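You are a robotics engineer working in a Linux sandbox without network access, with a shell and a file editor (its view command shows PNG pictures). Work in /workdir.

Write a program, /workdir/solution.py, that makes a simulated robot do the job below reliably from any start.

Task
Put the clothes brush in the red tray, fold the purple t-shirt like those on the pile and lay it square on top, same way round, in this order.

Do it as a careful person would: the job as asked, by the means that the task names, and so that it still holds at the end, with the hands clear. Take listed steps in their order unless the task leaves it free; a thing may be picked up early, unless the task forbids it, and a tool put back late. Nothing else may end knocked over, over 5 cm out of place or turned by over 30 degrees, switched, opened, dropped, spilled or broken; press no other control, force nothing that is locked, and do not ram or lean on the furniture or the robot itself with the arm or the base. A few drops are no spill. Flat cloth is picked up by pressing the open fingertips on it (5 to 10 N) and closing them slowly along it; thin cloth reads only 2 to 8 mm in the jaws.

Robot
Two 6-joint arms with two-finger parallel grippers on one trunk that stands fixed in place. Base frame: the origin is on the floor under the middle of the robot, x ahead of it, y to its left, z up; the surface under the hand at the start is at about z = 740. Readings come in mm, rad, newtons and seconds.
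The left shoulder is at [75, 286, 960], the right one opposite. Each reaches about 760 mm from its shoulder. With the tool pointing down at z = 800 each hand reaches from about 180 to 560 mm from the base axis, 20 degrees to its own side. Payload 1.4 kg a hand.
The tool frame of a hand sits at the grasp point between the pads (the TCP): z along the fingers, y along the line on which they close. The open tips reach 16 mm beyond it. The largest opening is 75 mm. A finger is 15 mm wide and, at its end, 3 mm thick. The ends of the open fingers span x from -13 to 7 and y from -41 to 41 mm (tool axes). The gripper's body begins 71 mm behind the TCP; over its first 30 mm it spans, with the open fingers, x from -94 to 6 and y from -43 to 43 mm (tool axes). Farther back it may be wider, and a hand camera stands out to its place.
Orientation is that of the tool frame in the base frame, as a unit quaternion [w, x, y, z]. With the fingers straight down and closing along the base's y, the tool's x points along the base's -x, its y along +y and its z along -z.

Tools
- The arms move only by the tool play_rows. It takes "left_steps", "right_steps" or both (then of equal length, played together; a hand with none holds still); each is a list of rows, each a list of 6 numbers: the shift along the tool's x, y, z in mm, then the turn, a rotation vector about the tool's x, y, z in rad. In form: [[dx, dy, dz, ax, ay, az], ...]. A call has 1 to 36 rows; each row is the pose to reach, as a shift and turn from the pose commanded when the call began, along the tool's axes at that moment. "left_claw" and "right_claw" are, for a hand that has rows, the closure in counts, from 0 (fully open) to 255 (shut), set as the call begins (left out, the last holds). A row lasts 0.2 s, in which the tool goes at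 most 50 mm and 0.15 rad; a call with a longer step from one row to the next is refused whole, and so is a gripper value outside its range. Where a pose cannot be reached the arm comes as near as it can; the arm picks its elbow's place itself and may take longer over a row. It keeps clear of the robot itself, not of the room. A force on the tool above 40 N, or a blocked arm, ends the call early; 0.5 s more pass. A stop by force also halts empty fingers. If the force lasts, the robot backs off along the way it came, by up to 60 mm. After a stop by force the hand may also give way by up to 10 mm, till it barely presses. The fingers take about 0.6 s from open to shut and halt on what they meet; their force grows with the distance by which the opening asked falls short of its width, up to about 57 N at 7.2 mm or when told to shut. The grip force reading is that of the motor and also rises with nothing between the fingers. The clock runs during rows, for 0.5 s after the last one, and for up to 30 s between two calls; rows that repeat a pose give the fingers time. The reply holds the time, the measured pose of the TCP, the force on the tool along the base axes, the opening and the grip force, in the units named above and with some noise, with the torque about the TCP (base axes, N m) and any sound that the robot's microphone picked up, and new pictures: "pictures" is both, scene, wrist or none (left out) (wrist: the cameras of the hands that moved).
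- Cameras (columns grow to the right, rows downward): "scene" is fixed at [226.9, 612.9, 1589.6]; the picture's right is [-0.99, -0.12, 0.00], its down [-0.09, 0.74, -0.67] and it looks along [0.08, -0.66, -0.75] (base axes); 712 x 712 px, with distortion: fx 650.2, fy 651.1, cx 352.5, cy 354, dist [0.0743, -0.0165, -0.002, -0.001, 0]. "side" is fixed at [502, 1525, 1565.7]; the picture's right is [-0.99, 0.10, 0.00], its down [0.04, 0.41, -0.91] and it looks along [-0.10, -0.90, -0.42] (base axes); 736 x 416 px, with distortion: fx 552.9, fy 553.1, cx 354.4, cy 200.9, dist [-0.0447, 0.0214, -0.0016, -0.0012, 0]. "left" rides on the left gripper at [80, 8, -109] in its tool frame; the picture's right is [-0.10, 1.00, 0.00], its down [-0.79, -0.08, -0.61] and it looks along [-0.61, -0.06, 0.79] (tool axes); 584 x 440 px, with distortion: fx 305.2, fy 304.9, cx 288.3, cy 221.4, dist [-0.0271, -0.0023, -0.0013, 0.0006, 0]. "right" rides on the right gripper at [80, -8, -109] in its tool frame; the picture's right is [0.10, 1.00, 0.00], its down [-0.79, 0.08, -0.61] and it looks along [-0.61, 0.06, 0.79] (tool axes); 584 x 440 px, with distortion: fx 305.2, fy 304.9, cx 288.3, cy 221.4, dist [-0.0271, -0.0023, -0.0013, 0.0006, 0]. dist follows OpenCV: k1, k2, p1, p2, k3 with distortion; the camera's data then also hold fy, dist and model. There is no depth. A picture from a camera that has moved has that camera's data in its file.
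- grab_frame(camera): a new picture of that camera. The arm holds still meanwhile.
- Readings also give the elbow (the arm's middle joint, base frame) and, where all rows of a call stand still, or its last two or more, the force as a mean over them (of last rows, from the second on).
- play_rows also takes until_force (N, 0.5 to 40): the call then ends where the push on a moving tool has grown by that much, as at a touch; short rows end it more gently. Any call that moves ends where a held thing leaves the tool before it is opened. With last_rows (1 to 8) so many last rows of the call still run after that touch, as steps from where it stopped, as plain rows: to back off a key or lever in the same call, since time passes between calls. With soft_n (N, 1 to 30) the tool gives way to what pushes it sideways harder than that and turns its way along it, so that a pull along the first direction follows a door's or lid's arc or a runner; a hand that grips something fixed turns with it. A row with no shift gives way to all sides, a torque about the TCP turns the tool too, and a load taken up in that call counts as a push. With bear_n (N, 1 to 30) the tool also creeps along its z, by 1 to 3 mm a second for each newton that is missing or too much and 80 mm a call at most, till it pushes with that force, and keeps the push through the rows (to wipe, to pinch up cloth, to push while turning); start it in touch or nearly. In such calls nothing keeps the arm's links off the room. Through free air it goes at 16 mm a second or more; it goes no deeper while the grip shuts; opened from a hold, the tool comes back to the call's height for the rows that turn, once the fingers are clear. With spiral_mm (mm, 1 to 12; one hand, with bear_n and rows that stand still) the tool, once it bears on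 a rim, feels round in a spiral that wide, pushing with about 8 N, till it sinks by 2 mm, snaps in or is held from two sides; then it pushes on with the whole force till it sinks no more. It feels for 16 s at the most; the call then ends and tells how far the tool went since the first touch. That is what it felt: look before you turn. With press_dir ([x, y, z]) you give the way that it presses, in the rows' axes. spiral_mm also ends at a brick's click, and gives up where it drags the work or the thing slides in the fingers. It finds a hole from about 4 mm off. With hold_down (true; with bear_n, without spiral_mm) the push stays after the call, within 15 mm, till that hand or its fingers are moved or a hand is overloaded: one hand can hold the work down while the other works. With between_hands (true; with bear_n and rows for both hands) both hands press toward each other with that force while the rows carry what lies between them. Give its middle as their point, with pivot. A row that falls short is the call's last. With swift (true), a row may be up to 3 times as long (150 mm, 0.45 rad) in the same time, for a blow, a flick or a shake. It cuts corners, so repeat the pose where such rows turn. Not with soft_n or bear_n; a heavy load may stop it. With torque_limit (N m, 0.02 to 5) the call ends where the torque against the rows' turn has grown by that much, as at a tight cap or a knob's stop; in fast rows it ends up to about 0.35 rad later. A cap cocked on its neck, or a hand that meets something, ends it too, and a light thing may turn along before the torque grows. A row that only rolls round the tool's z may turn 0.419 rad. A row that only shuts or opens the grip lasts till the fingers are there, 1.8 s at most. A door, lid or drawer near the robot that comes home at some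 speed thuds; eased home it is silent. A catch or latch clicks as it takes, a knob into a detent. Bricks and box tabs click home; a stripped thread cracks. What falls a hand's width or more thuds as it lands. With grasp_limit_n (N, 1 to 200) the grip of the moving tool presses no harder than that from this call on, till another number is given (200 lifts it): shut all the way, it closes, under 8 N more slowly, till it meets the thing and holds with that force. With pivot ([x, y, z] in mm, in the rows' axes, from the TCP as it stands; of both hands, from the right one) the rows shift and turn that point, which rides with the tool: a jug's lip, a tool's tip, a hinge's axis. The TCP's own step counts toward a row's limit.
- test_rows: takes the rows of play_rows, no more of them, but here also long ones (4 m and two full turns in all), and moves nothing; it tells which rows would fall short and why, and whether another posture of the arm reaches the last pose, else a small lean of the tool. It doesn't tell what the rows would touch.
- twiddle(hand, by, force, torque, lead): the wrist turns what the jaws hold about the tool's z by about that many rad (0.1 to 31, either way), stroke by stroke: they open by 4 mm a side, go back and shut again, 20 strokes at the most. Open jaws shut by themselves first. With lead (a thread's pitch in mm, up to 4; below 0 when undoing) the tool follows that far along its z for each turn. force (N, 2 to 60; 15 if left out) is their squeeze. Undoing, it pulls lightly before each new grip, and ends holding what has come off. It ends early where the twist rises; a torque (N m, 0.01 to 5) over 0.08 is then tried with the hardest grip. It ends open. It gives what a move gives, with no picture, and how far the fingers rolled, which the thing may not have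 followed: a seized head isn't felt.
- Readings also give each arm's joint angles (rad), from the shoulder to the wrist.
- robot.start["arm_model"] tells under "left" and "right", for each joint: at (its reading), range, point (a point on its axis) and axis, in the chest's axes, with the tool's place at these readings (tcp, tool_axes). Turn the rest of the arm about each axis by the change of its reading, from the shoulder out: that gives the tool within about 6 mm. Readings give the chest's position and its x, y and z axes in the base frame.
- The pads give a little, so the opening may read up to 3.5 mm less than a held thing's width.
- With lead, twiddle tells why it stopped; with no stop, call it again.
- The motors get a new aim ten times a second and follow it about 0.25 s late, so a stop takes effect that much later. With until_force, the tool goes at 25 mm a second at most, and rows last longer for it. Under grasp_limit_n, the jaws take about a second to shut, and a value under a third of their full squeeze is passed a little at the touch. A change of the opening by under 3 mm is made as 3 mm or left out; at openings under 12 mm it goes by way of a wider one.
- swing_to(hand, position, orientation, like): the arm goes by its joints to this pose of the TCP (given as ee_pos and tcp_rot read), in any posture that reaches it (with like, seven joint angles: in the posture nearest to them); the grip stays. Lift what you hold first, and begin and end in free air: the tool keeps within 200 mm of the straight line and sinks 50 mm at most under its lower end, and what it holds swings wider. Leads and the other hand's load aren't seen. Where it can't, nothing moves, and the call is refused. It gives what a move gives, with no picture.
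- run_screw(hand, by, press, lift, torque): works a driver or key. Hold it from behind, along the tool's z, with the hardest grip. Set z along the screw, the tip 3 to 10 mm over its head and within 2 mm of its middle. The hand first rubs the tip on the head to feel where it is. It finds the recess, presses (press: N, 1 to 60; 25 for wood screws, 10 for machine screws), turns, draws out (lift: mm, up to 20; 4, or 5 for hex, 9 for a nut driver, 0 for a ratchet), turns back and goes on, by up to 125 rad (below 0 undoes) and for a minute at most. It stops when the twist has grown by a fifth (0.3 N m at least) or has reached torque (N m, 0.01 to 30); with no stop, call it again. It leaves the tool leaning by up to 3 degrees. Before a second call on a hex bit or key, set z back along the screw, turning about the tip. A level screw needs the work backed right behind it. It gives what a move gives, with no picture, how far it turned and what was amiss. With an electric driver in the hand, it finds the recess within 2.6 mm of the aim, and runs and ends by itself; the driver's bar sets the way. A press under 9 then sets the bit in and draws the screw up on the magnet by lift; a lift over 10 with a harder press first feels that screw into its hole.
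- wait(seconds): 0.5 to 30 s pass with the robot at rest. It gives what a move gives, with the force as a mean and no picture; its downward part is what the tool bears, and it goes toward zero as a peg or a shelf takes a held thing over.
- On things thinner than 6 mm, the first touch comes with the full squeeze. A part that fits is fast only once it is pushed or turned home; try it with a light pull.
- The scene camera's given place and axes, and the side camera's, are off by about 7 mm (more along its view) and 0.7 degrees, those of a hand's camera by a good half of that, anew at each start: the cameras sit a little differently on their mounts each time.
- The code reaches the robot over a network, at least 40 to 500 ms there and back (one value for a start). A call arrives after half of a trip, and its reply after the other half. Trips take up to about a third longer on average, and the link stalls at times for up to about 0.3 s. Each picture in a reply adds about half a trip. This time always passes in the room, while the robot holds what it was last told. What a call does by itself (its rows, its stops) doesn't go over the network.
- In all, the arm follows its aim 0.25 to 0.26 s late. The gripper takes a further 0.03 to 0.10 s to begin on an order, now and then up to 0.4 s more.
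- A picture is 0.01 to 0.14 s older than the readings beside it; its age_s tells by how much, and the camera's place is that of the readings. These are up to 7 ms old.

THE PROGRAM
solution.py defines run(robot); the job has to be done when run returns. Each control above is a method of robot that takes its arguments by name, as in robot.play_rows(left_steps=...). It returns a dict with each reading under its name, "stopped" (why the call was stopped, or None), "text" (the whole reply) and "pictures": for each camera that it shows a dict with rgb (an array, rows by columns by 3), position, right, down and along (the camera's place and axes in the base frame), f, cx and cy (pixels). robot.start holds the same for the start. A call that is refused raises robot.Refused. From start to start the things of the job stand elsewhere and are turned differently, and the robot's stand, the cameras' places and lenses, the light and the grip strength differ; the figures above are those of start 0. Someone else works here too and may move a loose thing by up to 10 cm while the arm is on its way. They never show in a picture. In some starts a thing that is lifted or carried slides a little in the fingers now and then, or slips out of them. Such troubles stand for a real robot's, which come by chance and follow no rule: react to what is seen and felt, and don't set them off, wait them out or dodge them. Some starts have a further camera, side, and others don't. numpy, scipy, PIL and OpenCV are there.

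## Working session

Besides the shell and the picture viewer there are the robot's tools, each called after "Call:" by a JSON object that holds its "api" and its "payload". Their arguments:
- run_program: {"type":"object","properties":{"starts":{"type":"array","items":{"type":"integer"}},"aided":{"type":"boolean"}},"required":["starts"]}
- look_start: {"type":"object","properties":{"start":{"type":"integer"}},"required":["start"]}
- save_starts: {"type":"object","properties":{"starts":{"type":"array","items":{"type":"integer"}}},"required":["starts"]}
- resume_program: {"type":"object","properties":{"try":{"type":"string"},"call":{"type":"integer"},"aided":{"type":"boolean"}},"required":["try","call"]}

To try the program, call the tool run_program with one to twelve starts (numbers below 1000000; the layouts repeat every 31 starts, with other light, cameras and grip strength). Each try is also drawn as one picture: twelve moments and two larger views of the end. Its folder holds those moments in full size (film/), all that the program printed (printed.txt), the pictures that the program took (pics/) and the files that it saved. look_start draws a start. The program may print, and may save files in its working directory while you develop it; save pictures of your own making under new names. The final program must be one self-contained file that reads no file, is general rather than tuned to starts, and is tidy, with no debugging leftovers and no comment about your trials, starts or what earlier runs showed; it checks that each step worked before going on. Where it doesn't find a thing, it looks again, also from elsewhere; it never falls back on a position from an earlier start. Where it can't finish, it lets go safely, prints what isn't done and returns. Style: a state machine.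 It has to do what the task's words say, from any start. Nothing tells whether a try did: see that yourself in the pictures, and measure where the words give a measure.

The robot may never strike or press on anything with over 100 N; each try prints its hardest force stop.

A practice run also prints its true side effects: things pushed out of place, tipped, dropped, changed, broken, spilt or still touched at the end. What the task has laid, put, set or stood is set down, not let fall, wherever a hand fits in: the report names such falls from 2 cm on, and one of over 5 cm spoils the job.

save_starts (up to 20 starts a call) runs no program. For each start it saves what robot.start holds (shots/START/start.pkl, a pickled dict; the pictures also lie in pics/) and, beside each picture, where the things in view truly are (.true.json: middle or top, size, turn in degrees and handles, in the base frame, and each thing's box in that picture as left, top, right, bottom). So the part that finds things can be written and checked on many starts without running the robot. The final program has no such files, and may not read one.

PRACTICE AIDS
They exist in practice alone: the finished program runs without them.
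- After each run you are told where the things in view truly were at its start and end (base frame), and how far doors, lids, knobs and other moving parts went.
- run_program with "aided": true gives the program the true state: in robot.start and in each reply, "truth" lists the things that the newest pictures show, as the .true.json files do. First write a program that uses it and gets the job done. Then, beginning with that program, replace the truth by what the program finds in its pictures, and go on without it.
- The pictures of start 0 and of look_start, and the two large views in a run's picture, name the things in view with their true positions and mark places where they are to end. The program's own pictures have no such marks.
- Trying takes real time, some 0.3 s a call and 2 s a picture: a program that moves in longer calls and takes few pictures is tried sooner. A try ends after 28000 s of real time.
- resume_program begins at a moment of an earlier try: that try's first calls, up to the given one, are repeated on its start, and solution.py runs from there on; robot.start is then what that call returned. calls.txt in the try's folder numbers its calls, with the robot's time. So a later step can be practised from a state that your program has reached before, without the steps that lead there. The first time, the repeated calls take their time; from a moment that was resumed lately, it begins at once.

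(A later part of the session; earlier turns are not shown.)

```bash
cd /workdir; cat src/3_motion.py; cat src/4_brush.py
```

```text
# ---------------------------------------------------------------- motion

OPEN, SHUT = 0, 255
ROW_SHIFT, ROW_TURN, ROWS_PER_CALL = 49.0, 0.147, 36


def claw_for(opening):
    return int(np.clip(round((75 - opening) * 255 / 75), OPEN, SHUT))


def parking_pose(hand, eye):
    """A pose out to the hand's own side that hides the least of the table from the camera."""
    table = np.array([(x, y, TABLE) for x in range(190, 780, 50) for y in range(-600, 500, 50)])
    poses = [(np.r_[at(np.r_[ARM_BASE[hand], SIDE[hand] * heading], radius), 920], facing(SIDE[hand] * heading, 10))
             for heading, radius in ((85, 270), (100, 270), (115, 400), (130, 420))]
    return min(poses, key=lambda pose: np.sum(sight_clearance(eye, table, hand, pose) < 0))


def drawn_back(hand, pose):
    """A pose above the given one and nearer to the arm's base, to come in from."""
    return moved(pose, turn("z", azimuth(hand, pose[0])) @ (-35, 0, 105))


def pressed(hand, pose, depth):
    """The aim that presses the fingertips straight down at a pose, though the soft arm gives way outward."""
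    give = 0.33 * turn("z", azimuth(hand, pose[0]))[:2, 0] + 0.38 * pose[1][:2, 2]
    return moved(pose, -depth * np.r_[give, 1])


def between(start, end, share):
    rotation = Rotation.from_matrix(start[1].T @ end[1]).as_rotvec() * share
    return start[0] + (end[0] - start[0]) * share, start[1] @ Rotation.from_rotvec(rotation).as_matrix()


def around(hand, start, end, share):
    """Like between, but on an arc round the arm's base."""
    base = np.r_[ARM_BASE[hand], 0]
    angles = [azimuth(hand, pose[0]) for pose in (start, end)]
    ends = [(turn("z", -a) @ (p - base), turn("z", -a) @ r) for a, (p, r) in zip(angles, (start, end))]
    position, rotation = between(*ends, share)
    swing = turn("z", angles[0] + (angles[1] - angles[0]) * share)
    return base + swing @ position, swing @ rotation


def strides(start, end, step):
    angle = np.arccos(np.clip((np.trace(start[1].T @ end[1]) - 1) / 2, -1, 1))
    return max(np.linalg.norm(end[0] - start[0]) / step, angle / ROW_TURN)


class Arms:
    """Takes the hands through poses. A way maps each moving hand to a list of poses."""

    def __init__(self, robot):
        self.robot = robot
        self.reply = robot.start
        self.offset = {hand: np.zeros(3) for hand in HANDS}
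        self.wrist_error = {hand: np.zeros(3) for hand in HANDS}
        self.aim = {hand: self.pose(hand) for hand in HANDS}
        self.goal = dict(self.aim)
        self.lag = {hand: np.zeros(3) for hand in HANDS}
        self.claw = {hand: OPEN for hand in HANDS}
        self.astray = set()
        eye = np.asarray(robot.start["pictures"]["scene"]["position"])
        self.parking = {hand: parking_pose(hand, eye) for hand in HANDS}

    def pose(self, hand):
        w, x, y, z = self.reply[hand + "_tcp_rot"]
        return self.reply[hand + "_ee_pos"] + self.offset[hand], Rotation.from_quat([x, y, z, w]).as_matrix()

    def correct(self, hand, shift):
        """The hand truly lies by this shift from where it was believed to be."""
        self.offset[hand] = self.offset[hand] + shift
        self.aim[hand], self.goal[hand] = moved(self.aim[hand], shift), moved(self.goal[hand], shift)

    def levelled(self, hand, pose, depth):
        """The pose turned about the finger ends so that both bear alike, pressed down by a depth."""
        error = wrist_axes(hand, pose) @ (self.wrist_error[hand] - (np.radians(0.05 * depth), 0, 0))
        axis = np.cross(pose[1][:, 1], UP)
        rotation = Rotation.from_rotvec(-axis * (axis @ error)).as_matrix() @ pose[1]
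        return tip_of(pose) - rotation @ TIP, rotation

    def opening(self, hand):
        return self.reply[hand + "_gripper_width"]

    def miss(self, hand):
        return tip_of(self.goal[hand]) - tip_of(self.pose(hand))

    def steps(self, way):
        """Rows for play_rows: shifts and turns from the commanded pose, in its axes."""
        rows = {}
        for hand, poses in way.items():
            origin, axes = self.aim[hand]
            rows[hand + "_steps"] = [np.r_[axes.T @ (p - origin), Rotation.from_matrix(axes.T @ r).as_rotvec()]
                                     .tolist() for p, r in poses]
        return rows

    def play(self, way, claw=None, **options):
        if claw is not None:
            options.update({hand + "_claw": claw for hand in way})
            self.claw.update({hand: claw for hand in way})
        self.reply = self.robot.play_rows(**self.steps(way), **options)
        short = re.search(r"out of reach[^(]*\(row (\d+):.*short by ([\d.]+) mm", self.reply["text"])
        for hand, poses in way.items():
            self.aim[hand] = poses[int(short[1]) - 1 if short else -1]
            if self.reply["stopped"] or short and float(short[2]) > 15:
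                self.aim[hand] = self.pose(hand)
        if self.reply["stopped"] or short:
            self.astray.update(way)
        if self.reply["stopped"]:
            raise Trouble(f"the move was stopped: {self.reply['stopped']}")
        return not short

    def move(self, way, step=ROW_SHIFT, hold=0, claw=None, arc=False, **options):
        """Go through the way's poses, all hands in step; False if a pose was out of reach."""
        rows = {hand: [self.aim[hand]] for hand in way}
        for poses in zip(*way.values()):
            legs = {hand: (rows[hand][-1], moved(pose, self.lag[hand])) for hand, pose in zip(way, poses)}
            count = max(1, int(np.ceil(max(strides(*leg, step) for leg in legs.values()))))
            while True:
                shares = np.arange(1, count + 1) / count
                new = {hand: [around(hand, *leg, s) if arc else between(*leg, s) for s in shares]
                       for hand, leg in legs.items()}
                excess = max(strides(a, b, step) for hand in way
                             for a, b in zip([rows[hand][-1]] + new[hand], new[hand]))
                if excess <= 1.001:
                    break
                count += 1
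            for hand in way:
                rows[hand] += new[hand]
        rows = {hand: poses[1:] + poses[-1:] * hold for hand, poses in rows.items()}
        self.goal.update({hand: poses[-1] for hand, poses in way.items()})
        total = len(next(iter(rows.values())))
        return all(self.play({hand: poses[first:first + ROWS_PER_CALL] for hand, poses in rows.items()},
                             claw, **options) for first in range(0, total, ROWS_PER_CALL))

    def travel(self, way, **options):
        """A long move through free air."""
        for hand in way:
            self.lag[hand] = np.zeros(3)
        return self.move(way, arc=True, **options)

    def shift(self, hands, shift, **options):
        return self.move({hand: [moved(self.goal[hand], shift)] for hand in hands}, **options)

    def allow_for_lag(self, hands, share=(1, 1, 1)):
        """The soft joints rest off their aim: from now on, aim beyond by as much."""
        for hand in hands:
            self.lag[hand] = np.clip(self.lag[hand] + self.miss(hand) * share, -25, 25)

    def settle(self, hand, direction, tolerance):
        """Make up what the hand lacks of its goal along a direction."""
        lack = self.miss(hand) @ direction
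        if abs(lack) > tolerance:
            self.lag[hand] = self.lag[hand] + lack * direction
            self.shift([hand], 0)

    def feel_down(self, hand, pose):
        """Lower the fingertips until they rest; gives how far below the pose that is."""
        for depth in (2, 14, 26):
            self.move({hand: [pressed(hand, pose, depth)]}, step=12)
            if self.miss(hand)[2] < -8.5:
                break
        return pose[0][2] - self.pose(hand)[0][2]

    def grip(self, hands, claw, **options):
        self.play({hand: [self.aim[hand]] for hand in hands}, claw, **options)

    def park(self, hands=HANDS):
        """Take the hands out of the camera's way; there, a lost command is set anew."""
        way = {hand: [self.parking[hand]] for hand in hands if apart(self.aim[hand][0], self.parking[hand][0]) > 20}
        if way:
            self.travel(way)
        for hand in sorted(self.astray.intersection(hands)):
            position, rotation = self.parking[hand]
            x, y, z, w = Rotation.from_matrix(rotation).as_quat()
            self.reply = self.robot.swing_to(hand=hand, position=(position - self.offset[hand]).tolist(),
                                             orientation=[w, x, y, z])
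            self.aim[hand] = self.goal[hand] = self.parking[hand]
            self.astray.discard(hand)


# ---------------------------------------------------------------- plans for the brush

GRASP_HEIGHT = BRUSH_TOP - 7


def upright_grasp(brush):
    """The left hand's pose straight over the brush's middle, if it reaches there."""
    pose = np.r_[brush[:2], GRASP_HEIGHT + 2], facing(nearest_axis(brush[2], azimuth("left", brush)))
    return pose if leeway("left", pose, (0, 55)) > 3 else None


def leaning_grasp(brush, pile):
    """The right hand's plainest grasp as (pose, lean), or None.

    To reach farther it leans along the brush, takes it nearer to its end, comes a little
    askew so that the jaws turn it, and rolls.
    """
    outward = azimuth("right", brush)
    axis = np.r_[brush[:2], nearest_axis(brush[2], outward)]
    sense = np.sign(axis[2] - outward)
    options = itertools.product(range(0, 49, 4), (0, 15, 28, 36, 45), (0, 8, 16, 24), (0, 5, 10))
    for lean, offset, skew, roll in sorted(options, key=lambda o: np.dot(o, (0.15, 0.2, 0.4, 1))):
        if offset + 0.42 * skew > 46:
            continue
        pose = (np.r_[at(axis, -offset), GRASP_HEIGHT + 0.4 * roll],
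                facing(axis[2] - sense * skew, lean, -sense * roll))
        if leeway("right", pose, (0, 55)) > 3 and hand_clear(pose, pile):
            return pose, lean
    return None


def relay_pose(shirt, lean):
    """Where the right hand sets the brush on the flat shirt, in the left hand's reach."""
    poses = [(np.array([x, y, GRASP_HEIGHT + 2]), facing(heading, lean))
             for x in (360, 390) for y in (20, 50) for heading in (10, 25)
             if abs(local(shirt, (x, y))[1]) < 150]
    if not poses:
        raise Trouble("there is no place to pass the brush on")
    return max(poses, key=lambda pose: leeway("right", pose, (0, 60)))


def hook_stroke(brush, pile):
    """The right hand's two poses that pull the brush's nearer end round from behind, or None."""
    outward = azimuth("right", brush)
    axis = np.r_[brush[:2], nearest_axis(brush[2], outward + 15)]
    sense = np.sign(axis[2] - outward)
    inward = -turn("z", outward + 0.5 * nearest_axis(axis[2] + 90 - outward, 0))[:, 0]
    for margin, length, offset, height, lean, twist in itertools.product(
            (3, 0), (66, 50, 34), (32, 44), (14, 20), range(30, 75, 3), (60, -60, 80, -80, 100, -100)):
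        start = tips_at(at(axis, -offset, -sense * 36), TABLE + height, facing(outward, lean) @ turn("z", twist))
        if (all(hand_clear(moved(start, share * length * inward), pile) for share in (1, 0.5, 0))
                and leeway("right", start, (0, 45)) > margin):
            return start, moved(start, length * inward)
    return None
```

```bash
cd /workdir; cat src/5_cloth.py; cat src/6_job.py
```

```text
# ---------------------------------------------------------------- plans for the shirt and the pile

HEM_PINCH, SHOULDER_PINCH = (26.0, 76.0), (442.0, 88.0)
CREASE_ROLL = 3.0
NEAREST_HEM = 184.0
STRIP_MIDDLE = 20.0
FLAP_DRAG = 20.0
SLEEVE_TRACK = ((75, 105), (220, 205), (105, 75), (30, 11), (0, 2))
HEM_TRACK = ((60, 62), (190, 125), (100, 66), (30, 11), (0, 2))
MIDDLE_FOLD, MIDDLE_INSET, MIDDLE_DEPTH, MIDDLE_SPREAD = 252.0, 30.0, 28.0, 4.0
GATHERED = 37.0
LAY_INSET, LAY_DRAG, LAY_PITCH, LAY_RISE = 22.0, 10.0, 20.0, 15.0
LAY_LEAN = {"left": 36.0, "right": 20.0}


def far_pose(hand, point, height, least_lean=0):
    """The hand at the shirt's shoulder, leaning outward no more than its reach needs."""
    for lean in range(least_lean, 80, 2):
        pose = tips_at(point, height, facing(azimuth(hand, point), lean))
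        if leeway(hand, pose) > 5:
            return pose
    raise Trouble("the shirt's shoulder is out of reach")


def near_pose(hand, point, height):
    """The hand at the hem, leaning away from the robot and, when high, from the other arm."""
    roll = -SIDE[hand] * np.clip(0.3 * (height - CLOTH), 0, 20)
    return tips_at(point, height, turn("x", roll) @ facing(SIDE[hand] * 17, -14))


def side_fold(shirt, side, middle, first):
    """The poses to pinch one side's crease, and the ways to lift it and to lay it down.

    Lifted by its crease, the side hangs down; moving outward again lays it under the body.
    The shirt ends with its middle line at y = middle. The first crease is made farther in,
    since the second fold rolls it outward.
    """
    tracks = []
    for (u, v), marks in ((SHOULDER_PINCH, SLEEVE_TRACK), (HEM_PINCH, HEM_TRACK)):
        v += -CREASE_ROLL if first else CREASE_ROLL
        x, y = at(shirt, u, side * v)
        x, end = max(x, NEAREST_HEM + 24), middle + side * (v - 8)
        tracks.append(np.array([(x, y, 0), (x, y - side * 5, 25)]
                               + [(x, end - side * inward, height) for inward, height in marks]))
    shoulder, hem = tracks
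    gaps = (shoulder - hem) ** 2
    hem[:, 0] = shoulder[:, 0] - np.sqrt(gaps[0].sum() - gaps[:, 1:].sum(1))
    far, near = HANDS[::side]
    poses = {far: [far_pose(far, point, CLOTH + point[2], 36 if point[2] else 0) for point in shoulder],
             near: [near_pose(near, point, CLOTH + point[2]) for point in hem]}
    return ({hand: poses[hand][0] for hand in poses}, {hand: poses[hand][:4] for hand in poses},
            {hand: poses[hand][4:] for hand in poses})


def across(spot, u, half_span, height, pitch=0.0):
    """Both hands side by side on a line across a spot, closing along it."""
    return {hand: tips_at(at(spot, u, SIDE[hand] * half_span), height,
                          turn("z", spot[2]) @ turn("y", -pitch) @ facing(-SIDE[hand] * 90, LAY_LEAN[hand]))
            for hand in HANDS}


def through(*stations):
    """A way through stations that each give a pose for every hand."""
    return {hand: [station[hand] for station in stations] for hand in stations[0]}


def lay_stations(pile, half_span):
    """From hanging over the pile's far edge to lying with the fold on its near edge."""
    hanging = MIDDLE_FOLD - GATHERED
    end = -PILE_LENGTH / 2 + LAY_INSET
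    top = end + hanging + LAY_DRAG
    return [across(pile, u, half_span, PILE_TOP + height, pitch) for u, height, pitch in (
        (top, hanging + LAY_RISE, 45), (top - 35, hanging - 10, 42), (end + 50, 65, 25), (end, 20, LAY_PITCH))]


def course(start, end):
    """Spots on the arc along which the pile slides sideways from start to end."""
    swing = end[2] - start[2]
    steps = [turn("z", swing * share) @ np.r_[end[:2] - start[:2], swing] / 8
             for share in (np.arange(8) + 0.5) / 8 - 0.5]
    return start + np.cumsum([np.zeros(3)] + steps, axis=0)


def slip_of(start, end):
    """The angle between the pile's sideways direction and the way that it has to go."""
    return nearest_axis(bearing(end - start) - (start[2] + end[2]) / 2 - 90, 0)


def steerable(start, end):
    return abs(slip_of(start, end)) < 22 and abs(end[2] - start[2]) < np.degrees(apart(start, end) / 300)


def laying_leeway(pile):
    stations = lay_stations(pile, STRIP_WIDTH / 2 - MIDDLE_INSET)
    return min(leeway(hand, pose) for station in (stations[0], stations[-1]) for hand, pose in station.items())


def laying_spot(pile, strip):
    """The spot right of the strip, of those the pile can be slid to, that both hands reach best."""
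    def merit(spot):
        return (min(laying_leeway(spot), 14) - 0.12 * abs(spot[2] - pile[2]) - 0.01 * slip_of(pile, spot) ** 2
                - 0.5 * max(0, 358 - spot[0]))

    beside = min(at(strip, u, -(STRIP_WIDTH + PILE_WIDTH) / 2 - 28)[1] for u in (50, 320))
    spots = [np.array([x, beside - 2 * abs(heading), heading])
             for x in range(330, 450, 8) for heading in range(-18, 25, 3)]
    return max([pile] + [spot for spot in spots if steerable(pile, spot)], key=merit)


def push_stroke(start, end, leans):
    """The right hand's poses that slide the pile with the flat of its open fingers, lean by lean."""
    side = -np.sign(local(start, end)[1])
    ahead = -side * PILE_WIDTH / 2 * np.tan(np.radians(np.clip(slip_of(start, end), -20, 20)))
    for lean in leans:
        def pose(spot, gap):
            point = at(spot, ahead, side * (PILE_WIDTH / 2 + 7 + gap + 31 * np.tan(np.radians(max(lean, 0)))))
            return tips_at(point, TABLE, facing(spot[2] + side * 90, lean))

        stroke = [pose(start, 30)] + [pose(spot, 0) for spot in course(start, end)] + [pose(end, 30)]
        if min(leeway("right", stroke[k], (0, 70)) for k in (0, -1)) > 3:
            return stroke
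    raise Trouble("the pile's flank is out of reach")


# ---------------------------------------------------------------- the job

HUES = {"brush": WOOD, "tray": RED, "shirt": PURPLE, "pile": PURPLE}
BRUSH_IN_TRAY, SHIRT_ON_PILE = "brush in the tray", "shirt folded and laid square on the pile"
PILE_IN_PLACE = "pile back in its place"
MOST_TROUBLES, MOST_VISITS = 4, 12
THINNEST = 1.5
PUSH_HEIGHT = 7.0


class Job:
    """Each state is a method that returns the next state.

    After a trouble the hands let go and the job goes on from the state in self.resume.
    """

    def __init__(self, robot):
        self.robot = robot
        self.arms = Arms(robot)
        self.correction = np.zeros(6)
        self.view = None
        self.shape = {"brush": BRUSH, "tray": TRAY, "shirt": SHIRT, "pile": PILE}
        self.spot = {}
        self.home = self.destination = None
        self.folded_side, self.strip_width = 0, STRIP_WIDTH
        self.resume = self.calibrate
        self.done = {BRUSH_IN_TRAY: False, SHIRT_ON_PILE: False, PILE_IN_PLACE: True}

    # ------------------------------------------------------------ looking

    def glance(self):
        return View(self.robot.grab_frame(camera="scene")["pictures"]["scene"], self.correction)

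    def hand_view(self, hand):
        picture = self.robot.grab_frame(camera=hand)["pictures"][hand]
        return View(picture, np.r_[self.arms.offset[hand], 0, 0, 0])

    def other_views(self):
        """Views from each hand's camera held over its half of the table, then from the side camera."""
        for hand in HANDS[::-1]:
            for heading in (-15, 15):
                base = np.r_[ARM_BASE[hand], heading]
                self.arms.travel({hand: [(np.r_[at(base, 300), 1040], facing(heading, 15))]}, hold=2)
                yield self.hand_view(hand)
            self.arms.park()
        if "side" in self.robot.start["pictures"]:
            yield View(self.robot.grab_frame(camera="side")["pictures"]["side"], np.zeros(6))

    def locate(self, view, name, need):
        spot = view.find(self.shape[name], HUES[name], need, self.spot.get(name))
        if spot is not None:
            self.spot[name] = spot
        return spot is not None

    def look(self, *names):
        self.arms.park()
        self.view = self.glance()
        for name in names:
            if not self.locate(self.view, name, 0.5):
                if not any(self.locate(view, name, 0.6) for view in self.other_views()):
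                    raise Trouble(f"the {name} is not to be seen")
                self.arms.park()

    def has_moved(self, view, name):
        return view.shows_shift(self.view, self.shape[name], HUES[name], self.spot[name])

    def check_unmoved(self, *names):
        view = self.glance()
        for name in names:
            if self.has_moved(view, name):
                raise Trouble(f"the {name} has been moved")

    def touch(self, hand, point):
        """Rest the shut fingertips on the shirt; gives what the camera and the arm make of their place."""
        arms = self.arms
        pose = showing_pose(hand, point, self.view.eye)
        arms.travel({hand: [moved(pose, 75 * UP), moved(pose, 35 * UP)]})
        height = arms.feel_down(hand, pose)
        view, reached = self.glance(), arms.pose(hand)
        arms.move({hand: [moved(pose, -height * UP), moved(pose, 80 * UP)]}, step=30)
        pixel = view.find_fingertips(moved(reached, height * UP))
        return height, (hand, view.picture, pixel, tip_of(reached))

    def calibrate(self):
        """Bring the scene camera and the arms' readings into agreement, and see how each hand truly tilts."""
        self.look("shirt")
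        arms, touches, heights, sights = self.arms, [], {hand: [] for hand in HANDS}, {}
        for hand in HANDS:
            arms.travel({**{other: [arms.parking[other]] for other in HANDS},
                         hand: [hem_viewpoint(hand, self.spot["shirt"])]}, hold=1, claw=SHUT)
            sights[hand] = self.hand_view(hand), arms.pose(hand)
            arms.shift([hand], turn("z", azimuth(hand, arms.goal[hand][0])) @ (-70, 0, 0))
            for u, v in ((140, 90), (340, 110), (240, 20), (150, -30)):
                height, touch = self.touch(hand, at(self.spot["shirt"], u, SIDE[hand] * v))
                heights[hand].append(height)
                touches += [touch] if touch[2] is not None else []
                if sum(touch[0] == hand for touch in touches) == 2:
                    break
        if len(touches) < 2:
            raise Trouble("the camera does not show the fingertips")
        self.correction, offsets = reconcile(touches)
        self.locate(View(self.view.picture, self.correction), "shirt", 0.5)
        for hand, (view, pose) in sights.items():
            arms.correct(hand, np.r_[offsets[hand], np.mean(heights[hand])])
            rotation = view.turn_about(pose[0], self.spot["shirt"])
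            if rotation is not None:
                arms.wrist_error[hand] = np.linalg.solve(wrist_axes(hand, pose), rotation)
        return self.find_brush

    # ------------------------------------------------------------ the brush

    def centred_on_brush(self, hand, pose):
        """The grasp, moved across the brush to where the hand's own camera sees it."""
        brush = self.spot["brush"]
        seen = self.hand_view(hand).find(BRUSH, WOOD, 0.5, brush)
        if seen is None:
            return pose
        if apart(seen, brush) > 45:
            raise Trouble("the brush has been moved")
        seen[2] = nearest_axis(seen[2], brush[2])
        aside = local(brush, pose[0])[1] - local(seen, pose[0])[1]
        return moved(pose, turn("z", seen[2]) @ (0, aside, 0))

    def take_brush(self, hand, pose):
        """Grasp the brush; gives the height of the grasp."""
        arms = self.arms
        arms.travel({hand: [drawn_back(hand, pose), moved(pose, 50 * UP)]}, claw=OPEN)
        arms.allow_for_lag([hand], (1, 1, 0.5))
        self.check_unmoved("brush")
        pose = self.centred_on_brush(hand, pose)
        arms.move({hand: [moved(pose, 40 * UP), pose]}, step=14)
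        if arms.miss(hand)[2] < -11:
            raise Trouble("a finger came down on the brush")
        arms.settle(hand, pose[1][:, 1], 4)
        arms.grip([hand], SHUT, grasp_limit_n=200)
        self.check_brush_held(hand)
        return arms.pose(hand)[0][2]

    def check_brush_held(self, hand):
        if not 30 < self.arms.opening(hand) < 52:
            raise Trouble("the brush is not in the hand")

    def set_brush_down(self, hand, pose):
        arms = self.arms
        self.check_brush_held(hand)
        arms.allow_for_lag([hand], (1, 1, 0))
        arms.lag[hand][2] = 0
        arms.move({hand: [moved(pose, -4 * UP)]}, step=12)
        arms.grip([hand], claw_for(62))
        arms.shift([hand], 130 * UP, step=30)

    def find_brush(self):
        self.resume = self.find_brush
        self.look("brush", "tray", "pile", "shirt")
        brush, tray = self.spot["brush"], self.spot["tray"]
        self.done[BRUSH_IN_TRAY] = np.all(abs(local(tray, [at(brush, -45), at(brush, 45)])) < (82, 38))
        if self.done[BRUSH_IN_TRAY]:
            return self.find_flat_shirt
        if upright_grasp(brush):
            return self.brush_to_tray
        return self.pass_brush if leaning_grasp(brush, self.spot["pile"]) else self.turn_brush

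    def turn_brush(self):
        """Pull a brush that lies crosswise and too far out round toward the robot."""
        arms = self.arms
        stroke = hook_stroke(self.spot["brush"], self.spot["pile"])
        if stroke is None:
            raise Trouble("the brush is out of reach")
        start, end = stroke
        arms.travel({"right": [drawn_back("right", start), moved(start, 45 * UP)]}, claw=SHUT)
        arms.allow_for_lag(["right"], (1, 1, 0.5))
        self.check_unmoved("brush")
        arms.move({"right": [start]}, step=15)
        arms.move({"right": [end]}, step=10)
        arms.move({"right": [moved(between(end, start, 0.15), 40 * UP), drawn_back("right", end)]}, step=25)
        return self.find_brush

    def pass_brush(self):
        """The right hand brings the brush to where the left one reaches it."""
        arms, pile = self.arms, self.spot["pile"]
        pose, lean = leaning_grasp(self.spot["brush"], pile)
        end = relay_pose(self.spot["shirt"], lean)
        height = self.take_brush("right", pose)
        path = [around("right", pose, end, share) for share in np.linspace(0, 1, 12)]
        low = all(hand_clear(moved(p, 35 * UP), pile) and not over_pile(pile, p[0], 75) for p in path)
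        lift = (35 if low else 62) * UP
        arms.shift(["right"], lift, step=15)
        arms.allow_for_lag(["right"], (0, 0, 1))
        arms.move({"right": [moved(end, lift)]}, step=30, arc=True)
        self.set_brush_down("right", (np.r_[end[0][:2], height + CLOTH - TABLE], end[1]))
        return self.find_brush

    def brush_to_tray(self):
        arms = self.arms
        height = self.take_brush("left", upright_grasp(self.spot["brush"]))
        arms.shift(["left"], 42 * UP, step=15)
        for _ in range(3):
            tray = self.spot["tray"]
            end = np.r_[tray[:2], height + TRAY_FLOOR - CLOTH], facing(nearest_axis(tray[2], azimuth("left", tray)))
            arms.allow_for_lag(["left"], (0, 0, 1))
            arms.move({"left": [moved(end, 40 * UP)]}, step=30, arc=True)
            if not self.has_moved(self.glance(), "tray"):
                self.set_brush_down("left", end)
                return self.find_brush
            arms.shift(["left"], 90 * UP)
            self.look("tray")
            arms.travel({"left": [moved(end, 130 * UP)]})
        raise Trouble("the tray does not stay in one place")

    # ------------------------------------------------------------ the shirt

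    def pinch(self, poses, approach, opening, depth, watched=("shirt",)):
        """Press the open fingertips on the cloth and close them along it, harder if it is missed."""
        arms, hands = self.arms, list(poses)
        poses = {hand: arms.levelled(hand, pose, depth) for hand, pose in poses.items()}
        arms.travel({hand: [approach[hand], moved(pose, 55 * UP), moved(pose, 30 * UP), moved(pose, 18 * UP)]
                     for hand, pose in poses.items()}, claw=claw_for(opening))
        self.check_unmoved(*watched)
        for extra in (0, 7, 14):
            arms.move({hand: [poses[hand], pressed(hand, poses[hand], depth + extra)] for hand in hands}, step=12)
            arms.grip(hands, SHUT, grasp_limit_n=40)
            hands = [hand for hand in hands if arms.opening(hand) < THINNEST]
            if not hands:
                return
            arms.grip(hands, claw_for(20))
            arms.move({hand: [poses[hand], moved(poses[hand], 22 * UP)] for hand in hands}, step=12)
            arms.grip(hands, claw_for(opening))
        raise Trouble("the cloth was not pinched up")

    def check_cloth_held(self):
        if min(self.arms.opening(hand) for hand in HANDS) < THINNEST:
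            raise Trouble("the shirt has slipped from a hand")

    def find_flat_shirt(self):
        self.resume = self.find_flat_shirt
        self.look("shirt")
        if self.folded_side:
            self.spot["shirt"] = self.view.measure_open_side(self.spot["shirt"], -self.folded_side)
            return self.fold_side
        return self.draw_shirt if self.spot["shirt"][0] > NEAREST_HEM + 22 else self.fold_side

    def draw_shirt(self):
        """Pull a shirt whose shoulders lie too far out toward the robot by its hem."""
        arms, shirt = self.arms, self.spot["shirt"]
        points = {hand: at(shirt, HEM_PINCH[0], SIDE[hand] * 130) for hand in HANDS}
        poses = {hand: near_pose(hand, points[hand], CLOTH) for hand in HANDS}
        self.pinch(poses, {hand: moved(poses[hand], (40, 0, 130)) for hand in HANDS}, 46, 18)
        pull = np.array([NEAREST_HEM + 4 - shirt[0], 0, 0])
        arms.move({hand: [moved(poses[hand], 10 * UP), moved(poses[hand], pull + 5 * UP)] for hand in HANDS}, step=15)
        self.check_cloth_held()
        arms.grip(HANDS, claw_for(46))
        arms.shift(HANDS, (30, 0, 130), step=30)
        return self.find_flat_shirt

    def fold_side(self):
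        """Fold one side under, shifting the shirt so that the strip ends between the arms."""
        arms, shirt = self.arms, self.spot["shirt"]
        lies = at(shirt, NECK / 2)[1]
        side = -self.folded_side or (1 if lies < STRIP_MIDDLE + 15 else -1)
        wanted = STRIP_MIDDLE + (0 if self.folded_side else side * (FLAP_DRAG + 8))
        middle = side * max(side * wanted, side * lies + FLAP_DRAG + 8)
        pinch, lift, lay = side_fold(shirt, side, middle, not self.folded_side)
        far, near = HANDS[::side]
        aside = {far: (np.array([480.0, side * 320, 900]), facing(0, 25)),
                 near: (np.array([290.0, -side * 120, 890]), facing(0))}
        self.pinch(pinch, aside, 46, 18)
        arms.move(lift, step=35, hold=1)
        self.check_cloth_held()
        arms.move(lay, step=25)
        self.check_cloth_held()
        arms.grip(HANDS, claw_for(46))
        arms.travel({hand: [moved(arms.goal[hand], (10, -side * 20, 60) if hand == near else 65 * UP), aside[hand]]
                     for hand in HANDS})
        self.spot["shirt"] = np.array([shirt[0], wanted, 0])
        self.shape["shirt"] = STRIP if self.folded_side else ONE_SIDE_FOLDED[side]
        self.folded_side = side
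        return self.find_strip if self.shape["shirt"] is STRIP else self.find_flat_shirt

    def find_strip(self):
        self.resume = self.find_strip
        self.look("shirt", "pile")
        self.spot["shirt"], self.strip_width = self.view.measure_strip(self.spot["shirt"])
        pile = self.spot["pile"]
        if laying_leeway(pile) > (8 if self.home is None else 2):
            return self.fold_onto_pile
        self.destination = laying_spot(pile, self.spot["shirt"])
        if apart(pile, self.destination) > 20:
            return self.fetch_pile
        if laying_leeway(pile) < -4:
            raise Trouble("the pile cannot be brought in reach of both hands")
        return self.fold_onto_pile

    def push_pile(self, end, leans):
        arms = self.arms
        stroke = [arms.levelled("right", pose, 0) for pose in push_stroke(self.spot["pile"], end, leans)]
        arms.travel({"right": [drawn_back("right", moved(stroke[0], 30 * UP)), moved(stroke[0], 70 * UP)]}, claw=OPEN)
        arms.allow_for_lag(["right"], (1, 1, 0))
        self.check_unmoved("pile")
        height = -arms.feel_down("right", stroke[0])
        if height > 20:
            raise Trouble("the fingers came down on the pile")
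        behind, *stroke, clear = [moved(pose, (height + PUSH_HEIGHT) * UP) for pose in stroke]
        arms.move({"right": [moved(behind, 12 * UP), behind]})
        if self.home is None:
            self.home = self.spot["pile"]
        self.done[PILE_IN_PLACE] = False
        arms.move({"right": stroke}, step=18)
        arms.settle("right", turn("z", end[2])[:, 1], 5)
        arms.move({"right": [clear, moved(clear, 65 * UP), drawn_back("right", moved(clear, 45 * UP))]}, step=40)
        self.spot["pile"] = end

    def fetch_pile(self):
        """Only the right hand reaches the pile's place: slide the pile to where both do."""
        self.push_pile(self.destination, (0, 8, 16, 22))
        return self.find_strip

    def fold_onto_pile(self):
        """Lift the strip by its middle, so that it hangs double, and lay it on the pile collar up."""
        arms, pile, strip = self.arms, self.spot["pile"], self.spot["shirt"]
        middle = np.r_[at(strip, MIDDLE_FOLD), strip[2]]
        poses = across(middle, 0, self.strip_width / 2 - MIDDLE_INSET, CLOTH + 4)
        self.pinch(poses, across(middle, 10, 150, CLOTH + 140), 75, MIDDLE_DEPTH, ("shirt", "pile"))
        half_span = self.strip_width / 2 - MIDDLE_INSET + MIDDLE_SPREAD
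        over, touching, low, laid = lay_stations(pile, half_span)
        hanging = MIDDLE_FOLD - GATHERED + LAY_RISE
        arms.move(through(poses, across(middle, 0, half_span, CLOTH + 30),
                          across(middle, 10, half_span, CLOTH + 0.6 * hanging, 22),
                          across(middle, 25, half_span, PILE_TOP + hanging + 10, 42)), step=35)
        self.check_cloth_held()
        arms.allow_for_lag(HANDS, (0, 0, 1))
        arms.move(through(over), step=30, hold=1)
        arms.allow_for_lag(HANDS, (0.7, 0.7, 0.8))
        arms.shift(HANDS, 0, hold=2)
        self.check_cloth_held()
        for hand in HANDS:
            arms.lag[hand] *= 0.3
        arms.move(through(touching, low), step=22)
        arms.allow_for_lag(HANDS)
        arms.move(through(laid), step=20)
        self.check_cloth_held()
        self.shape["pile"], self.resume = STACK, self.check_stack
        arms.grip(HANDS, claw_for(31))
        axes = turn("z", pile[2])
        arms.move({hand: [moved(laid[hand], axes @ (-8, 0, 32)), moved(laid[hand], axes @ (15, SIDE[hand] * 10, 95))]
                   for hand in HANDS}, step=25)
        arms.travel({"left": [(np.array([300.0, 100, 930]), facing(-50, 15))],
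                     "right": [(np.array([320.0, -380, 930]), facing(20, 10))]})
        return self.check_stack

    def check_stack(self):
        """See that no cloth sticks out from the pile, and that the pile stands where it stood."""
        self.resume = self.check_stack
        self.look("pile")
        pile = self.spot["pile"]
        self.done[SHIRT_ON_PILE] = self.shape["pile"] is STACK and self.view.overhang(STACK, pile) < 25
        if self.home is None:
            return None
        self.done[PILE_IN_PLACE] = apart(pile, self.home) < 40 and abs(pile[2] - self.home[2]) < 20
        return self.return_pile if abs(local(pile, self.home)[1]) > 25 else None

    def return_pile(self):
        pile = self.spot["pile"]
        ahead, aside = local(pile, self.home)
        straight = np.r_[at(pile, np.clip(ahead, -0.3 * abs(aside), 0.3 * abs(aside)), aside), pile[2]]
        self.push_pile(self.home if abs(slip_of(pile, self.home)) < 35 else straight, (-15, -8, 0, 8, 16))
        return self.check_stack

    # ------------------------------------------------------------ running

    def set_down(self):
        """Lower whatever the hands hold until it rests."""
        arms, way = self.arms, {}
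        for hand in HANDS:
            if arms.claw[hand] == SHUT and arms.opening(hand) > THINNEST:
                pose = arms.pose(hand)
                on_pile = "pile" in self.spot and over_pile(self.spot["pile"], pose[0], 10)
                way[hand] = [moved(pose, min(0, (PILE_TOP if on_pile else TABLE) + 14 - tip_of(pose)[2]) * UP)]
        if way:
            arms.move(way, step=20)

    def open_hands(self):
        for hand in HANDS:
            if self.arms.claw[hand] == SHUT:
                self.arms.grip([hand], claw_for(self.arms.opening(hand) + 22))

    def rise(self):
        low = {hand: self.arms.pose(hand) for hand in HANDS if self.arms.pose(hand)[0][2] < 880}
        if low:
            self.arms.move({hand: [moved(pose, 35 * UP), drawn_back(hand, moved(pose, 25 * UP))]
                            for hand, pose in low.items()}, step=30)

    def let_go(self):
        """Set down what is held, open the hands and take them clear."""
        for step in (self.set_down, self.open_hands, self.rise, self.arms.park):
            try:
                step()
            except (Trouble, self.robot.Refused) as trouble:
                print(f"while letting go: {trouble}")

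    def run(self):
        state, visits, troubles = self.calibrate, Counter(), Counter()
        while state is not None:
            try:
                visits[state] += 1
                if visits[state] > MOST_VISITS:
                    raise Trouble("this step has been tried too often")
                state = state()
            except (Trouble, self.robot.Refused) as trouble:
                print(f"{state.__name__}: {trouble}")
                self.let_go()
                troubles[self.resume] += 1
                if troubles[self.resume] <= MOST_TROUBLES:
                    state = self.resume
                elif self.home is not None and self.resume != self.check_stack:
                    state = self.check_stack
                else:
                    state = None
        undone = [step for step, done in self.done.items() if not done]
        print("Not done: " + "; ".join(undone) if undone else "Done.")


def run(robot):
    Job(robot).run()
```

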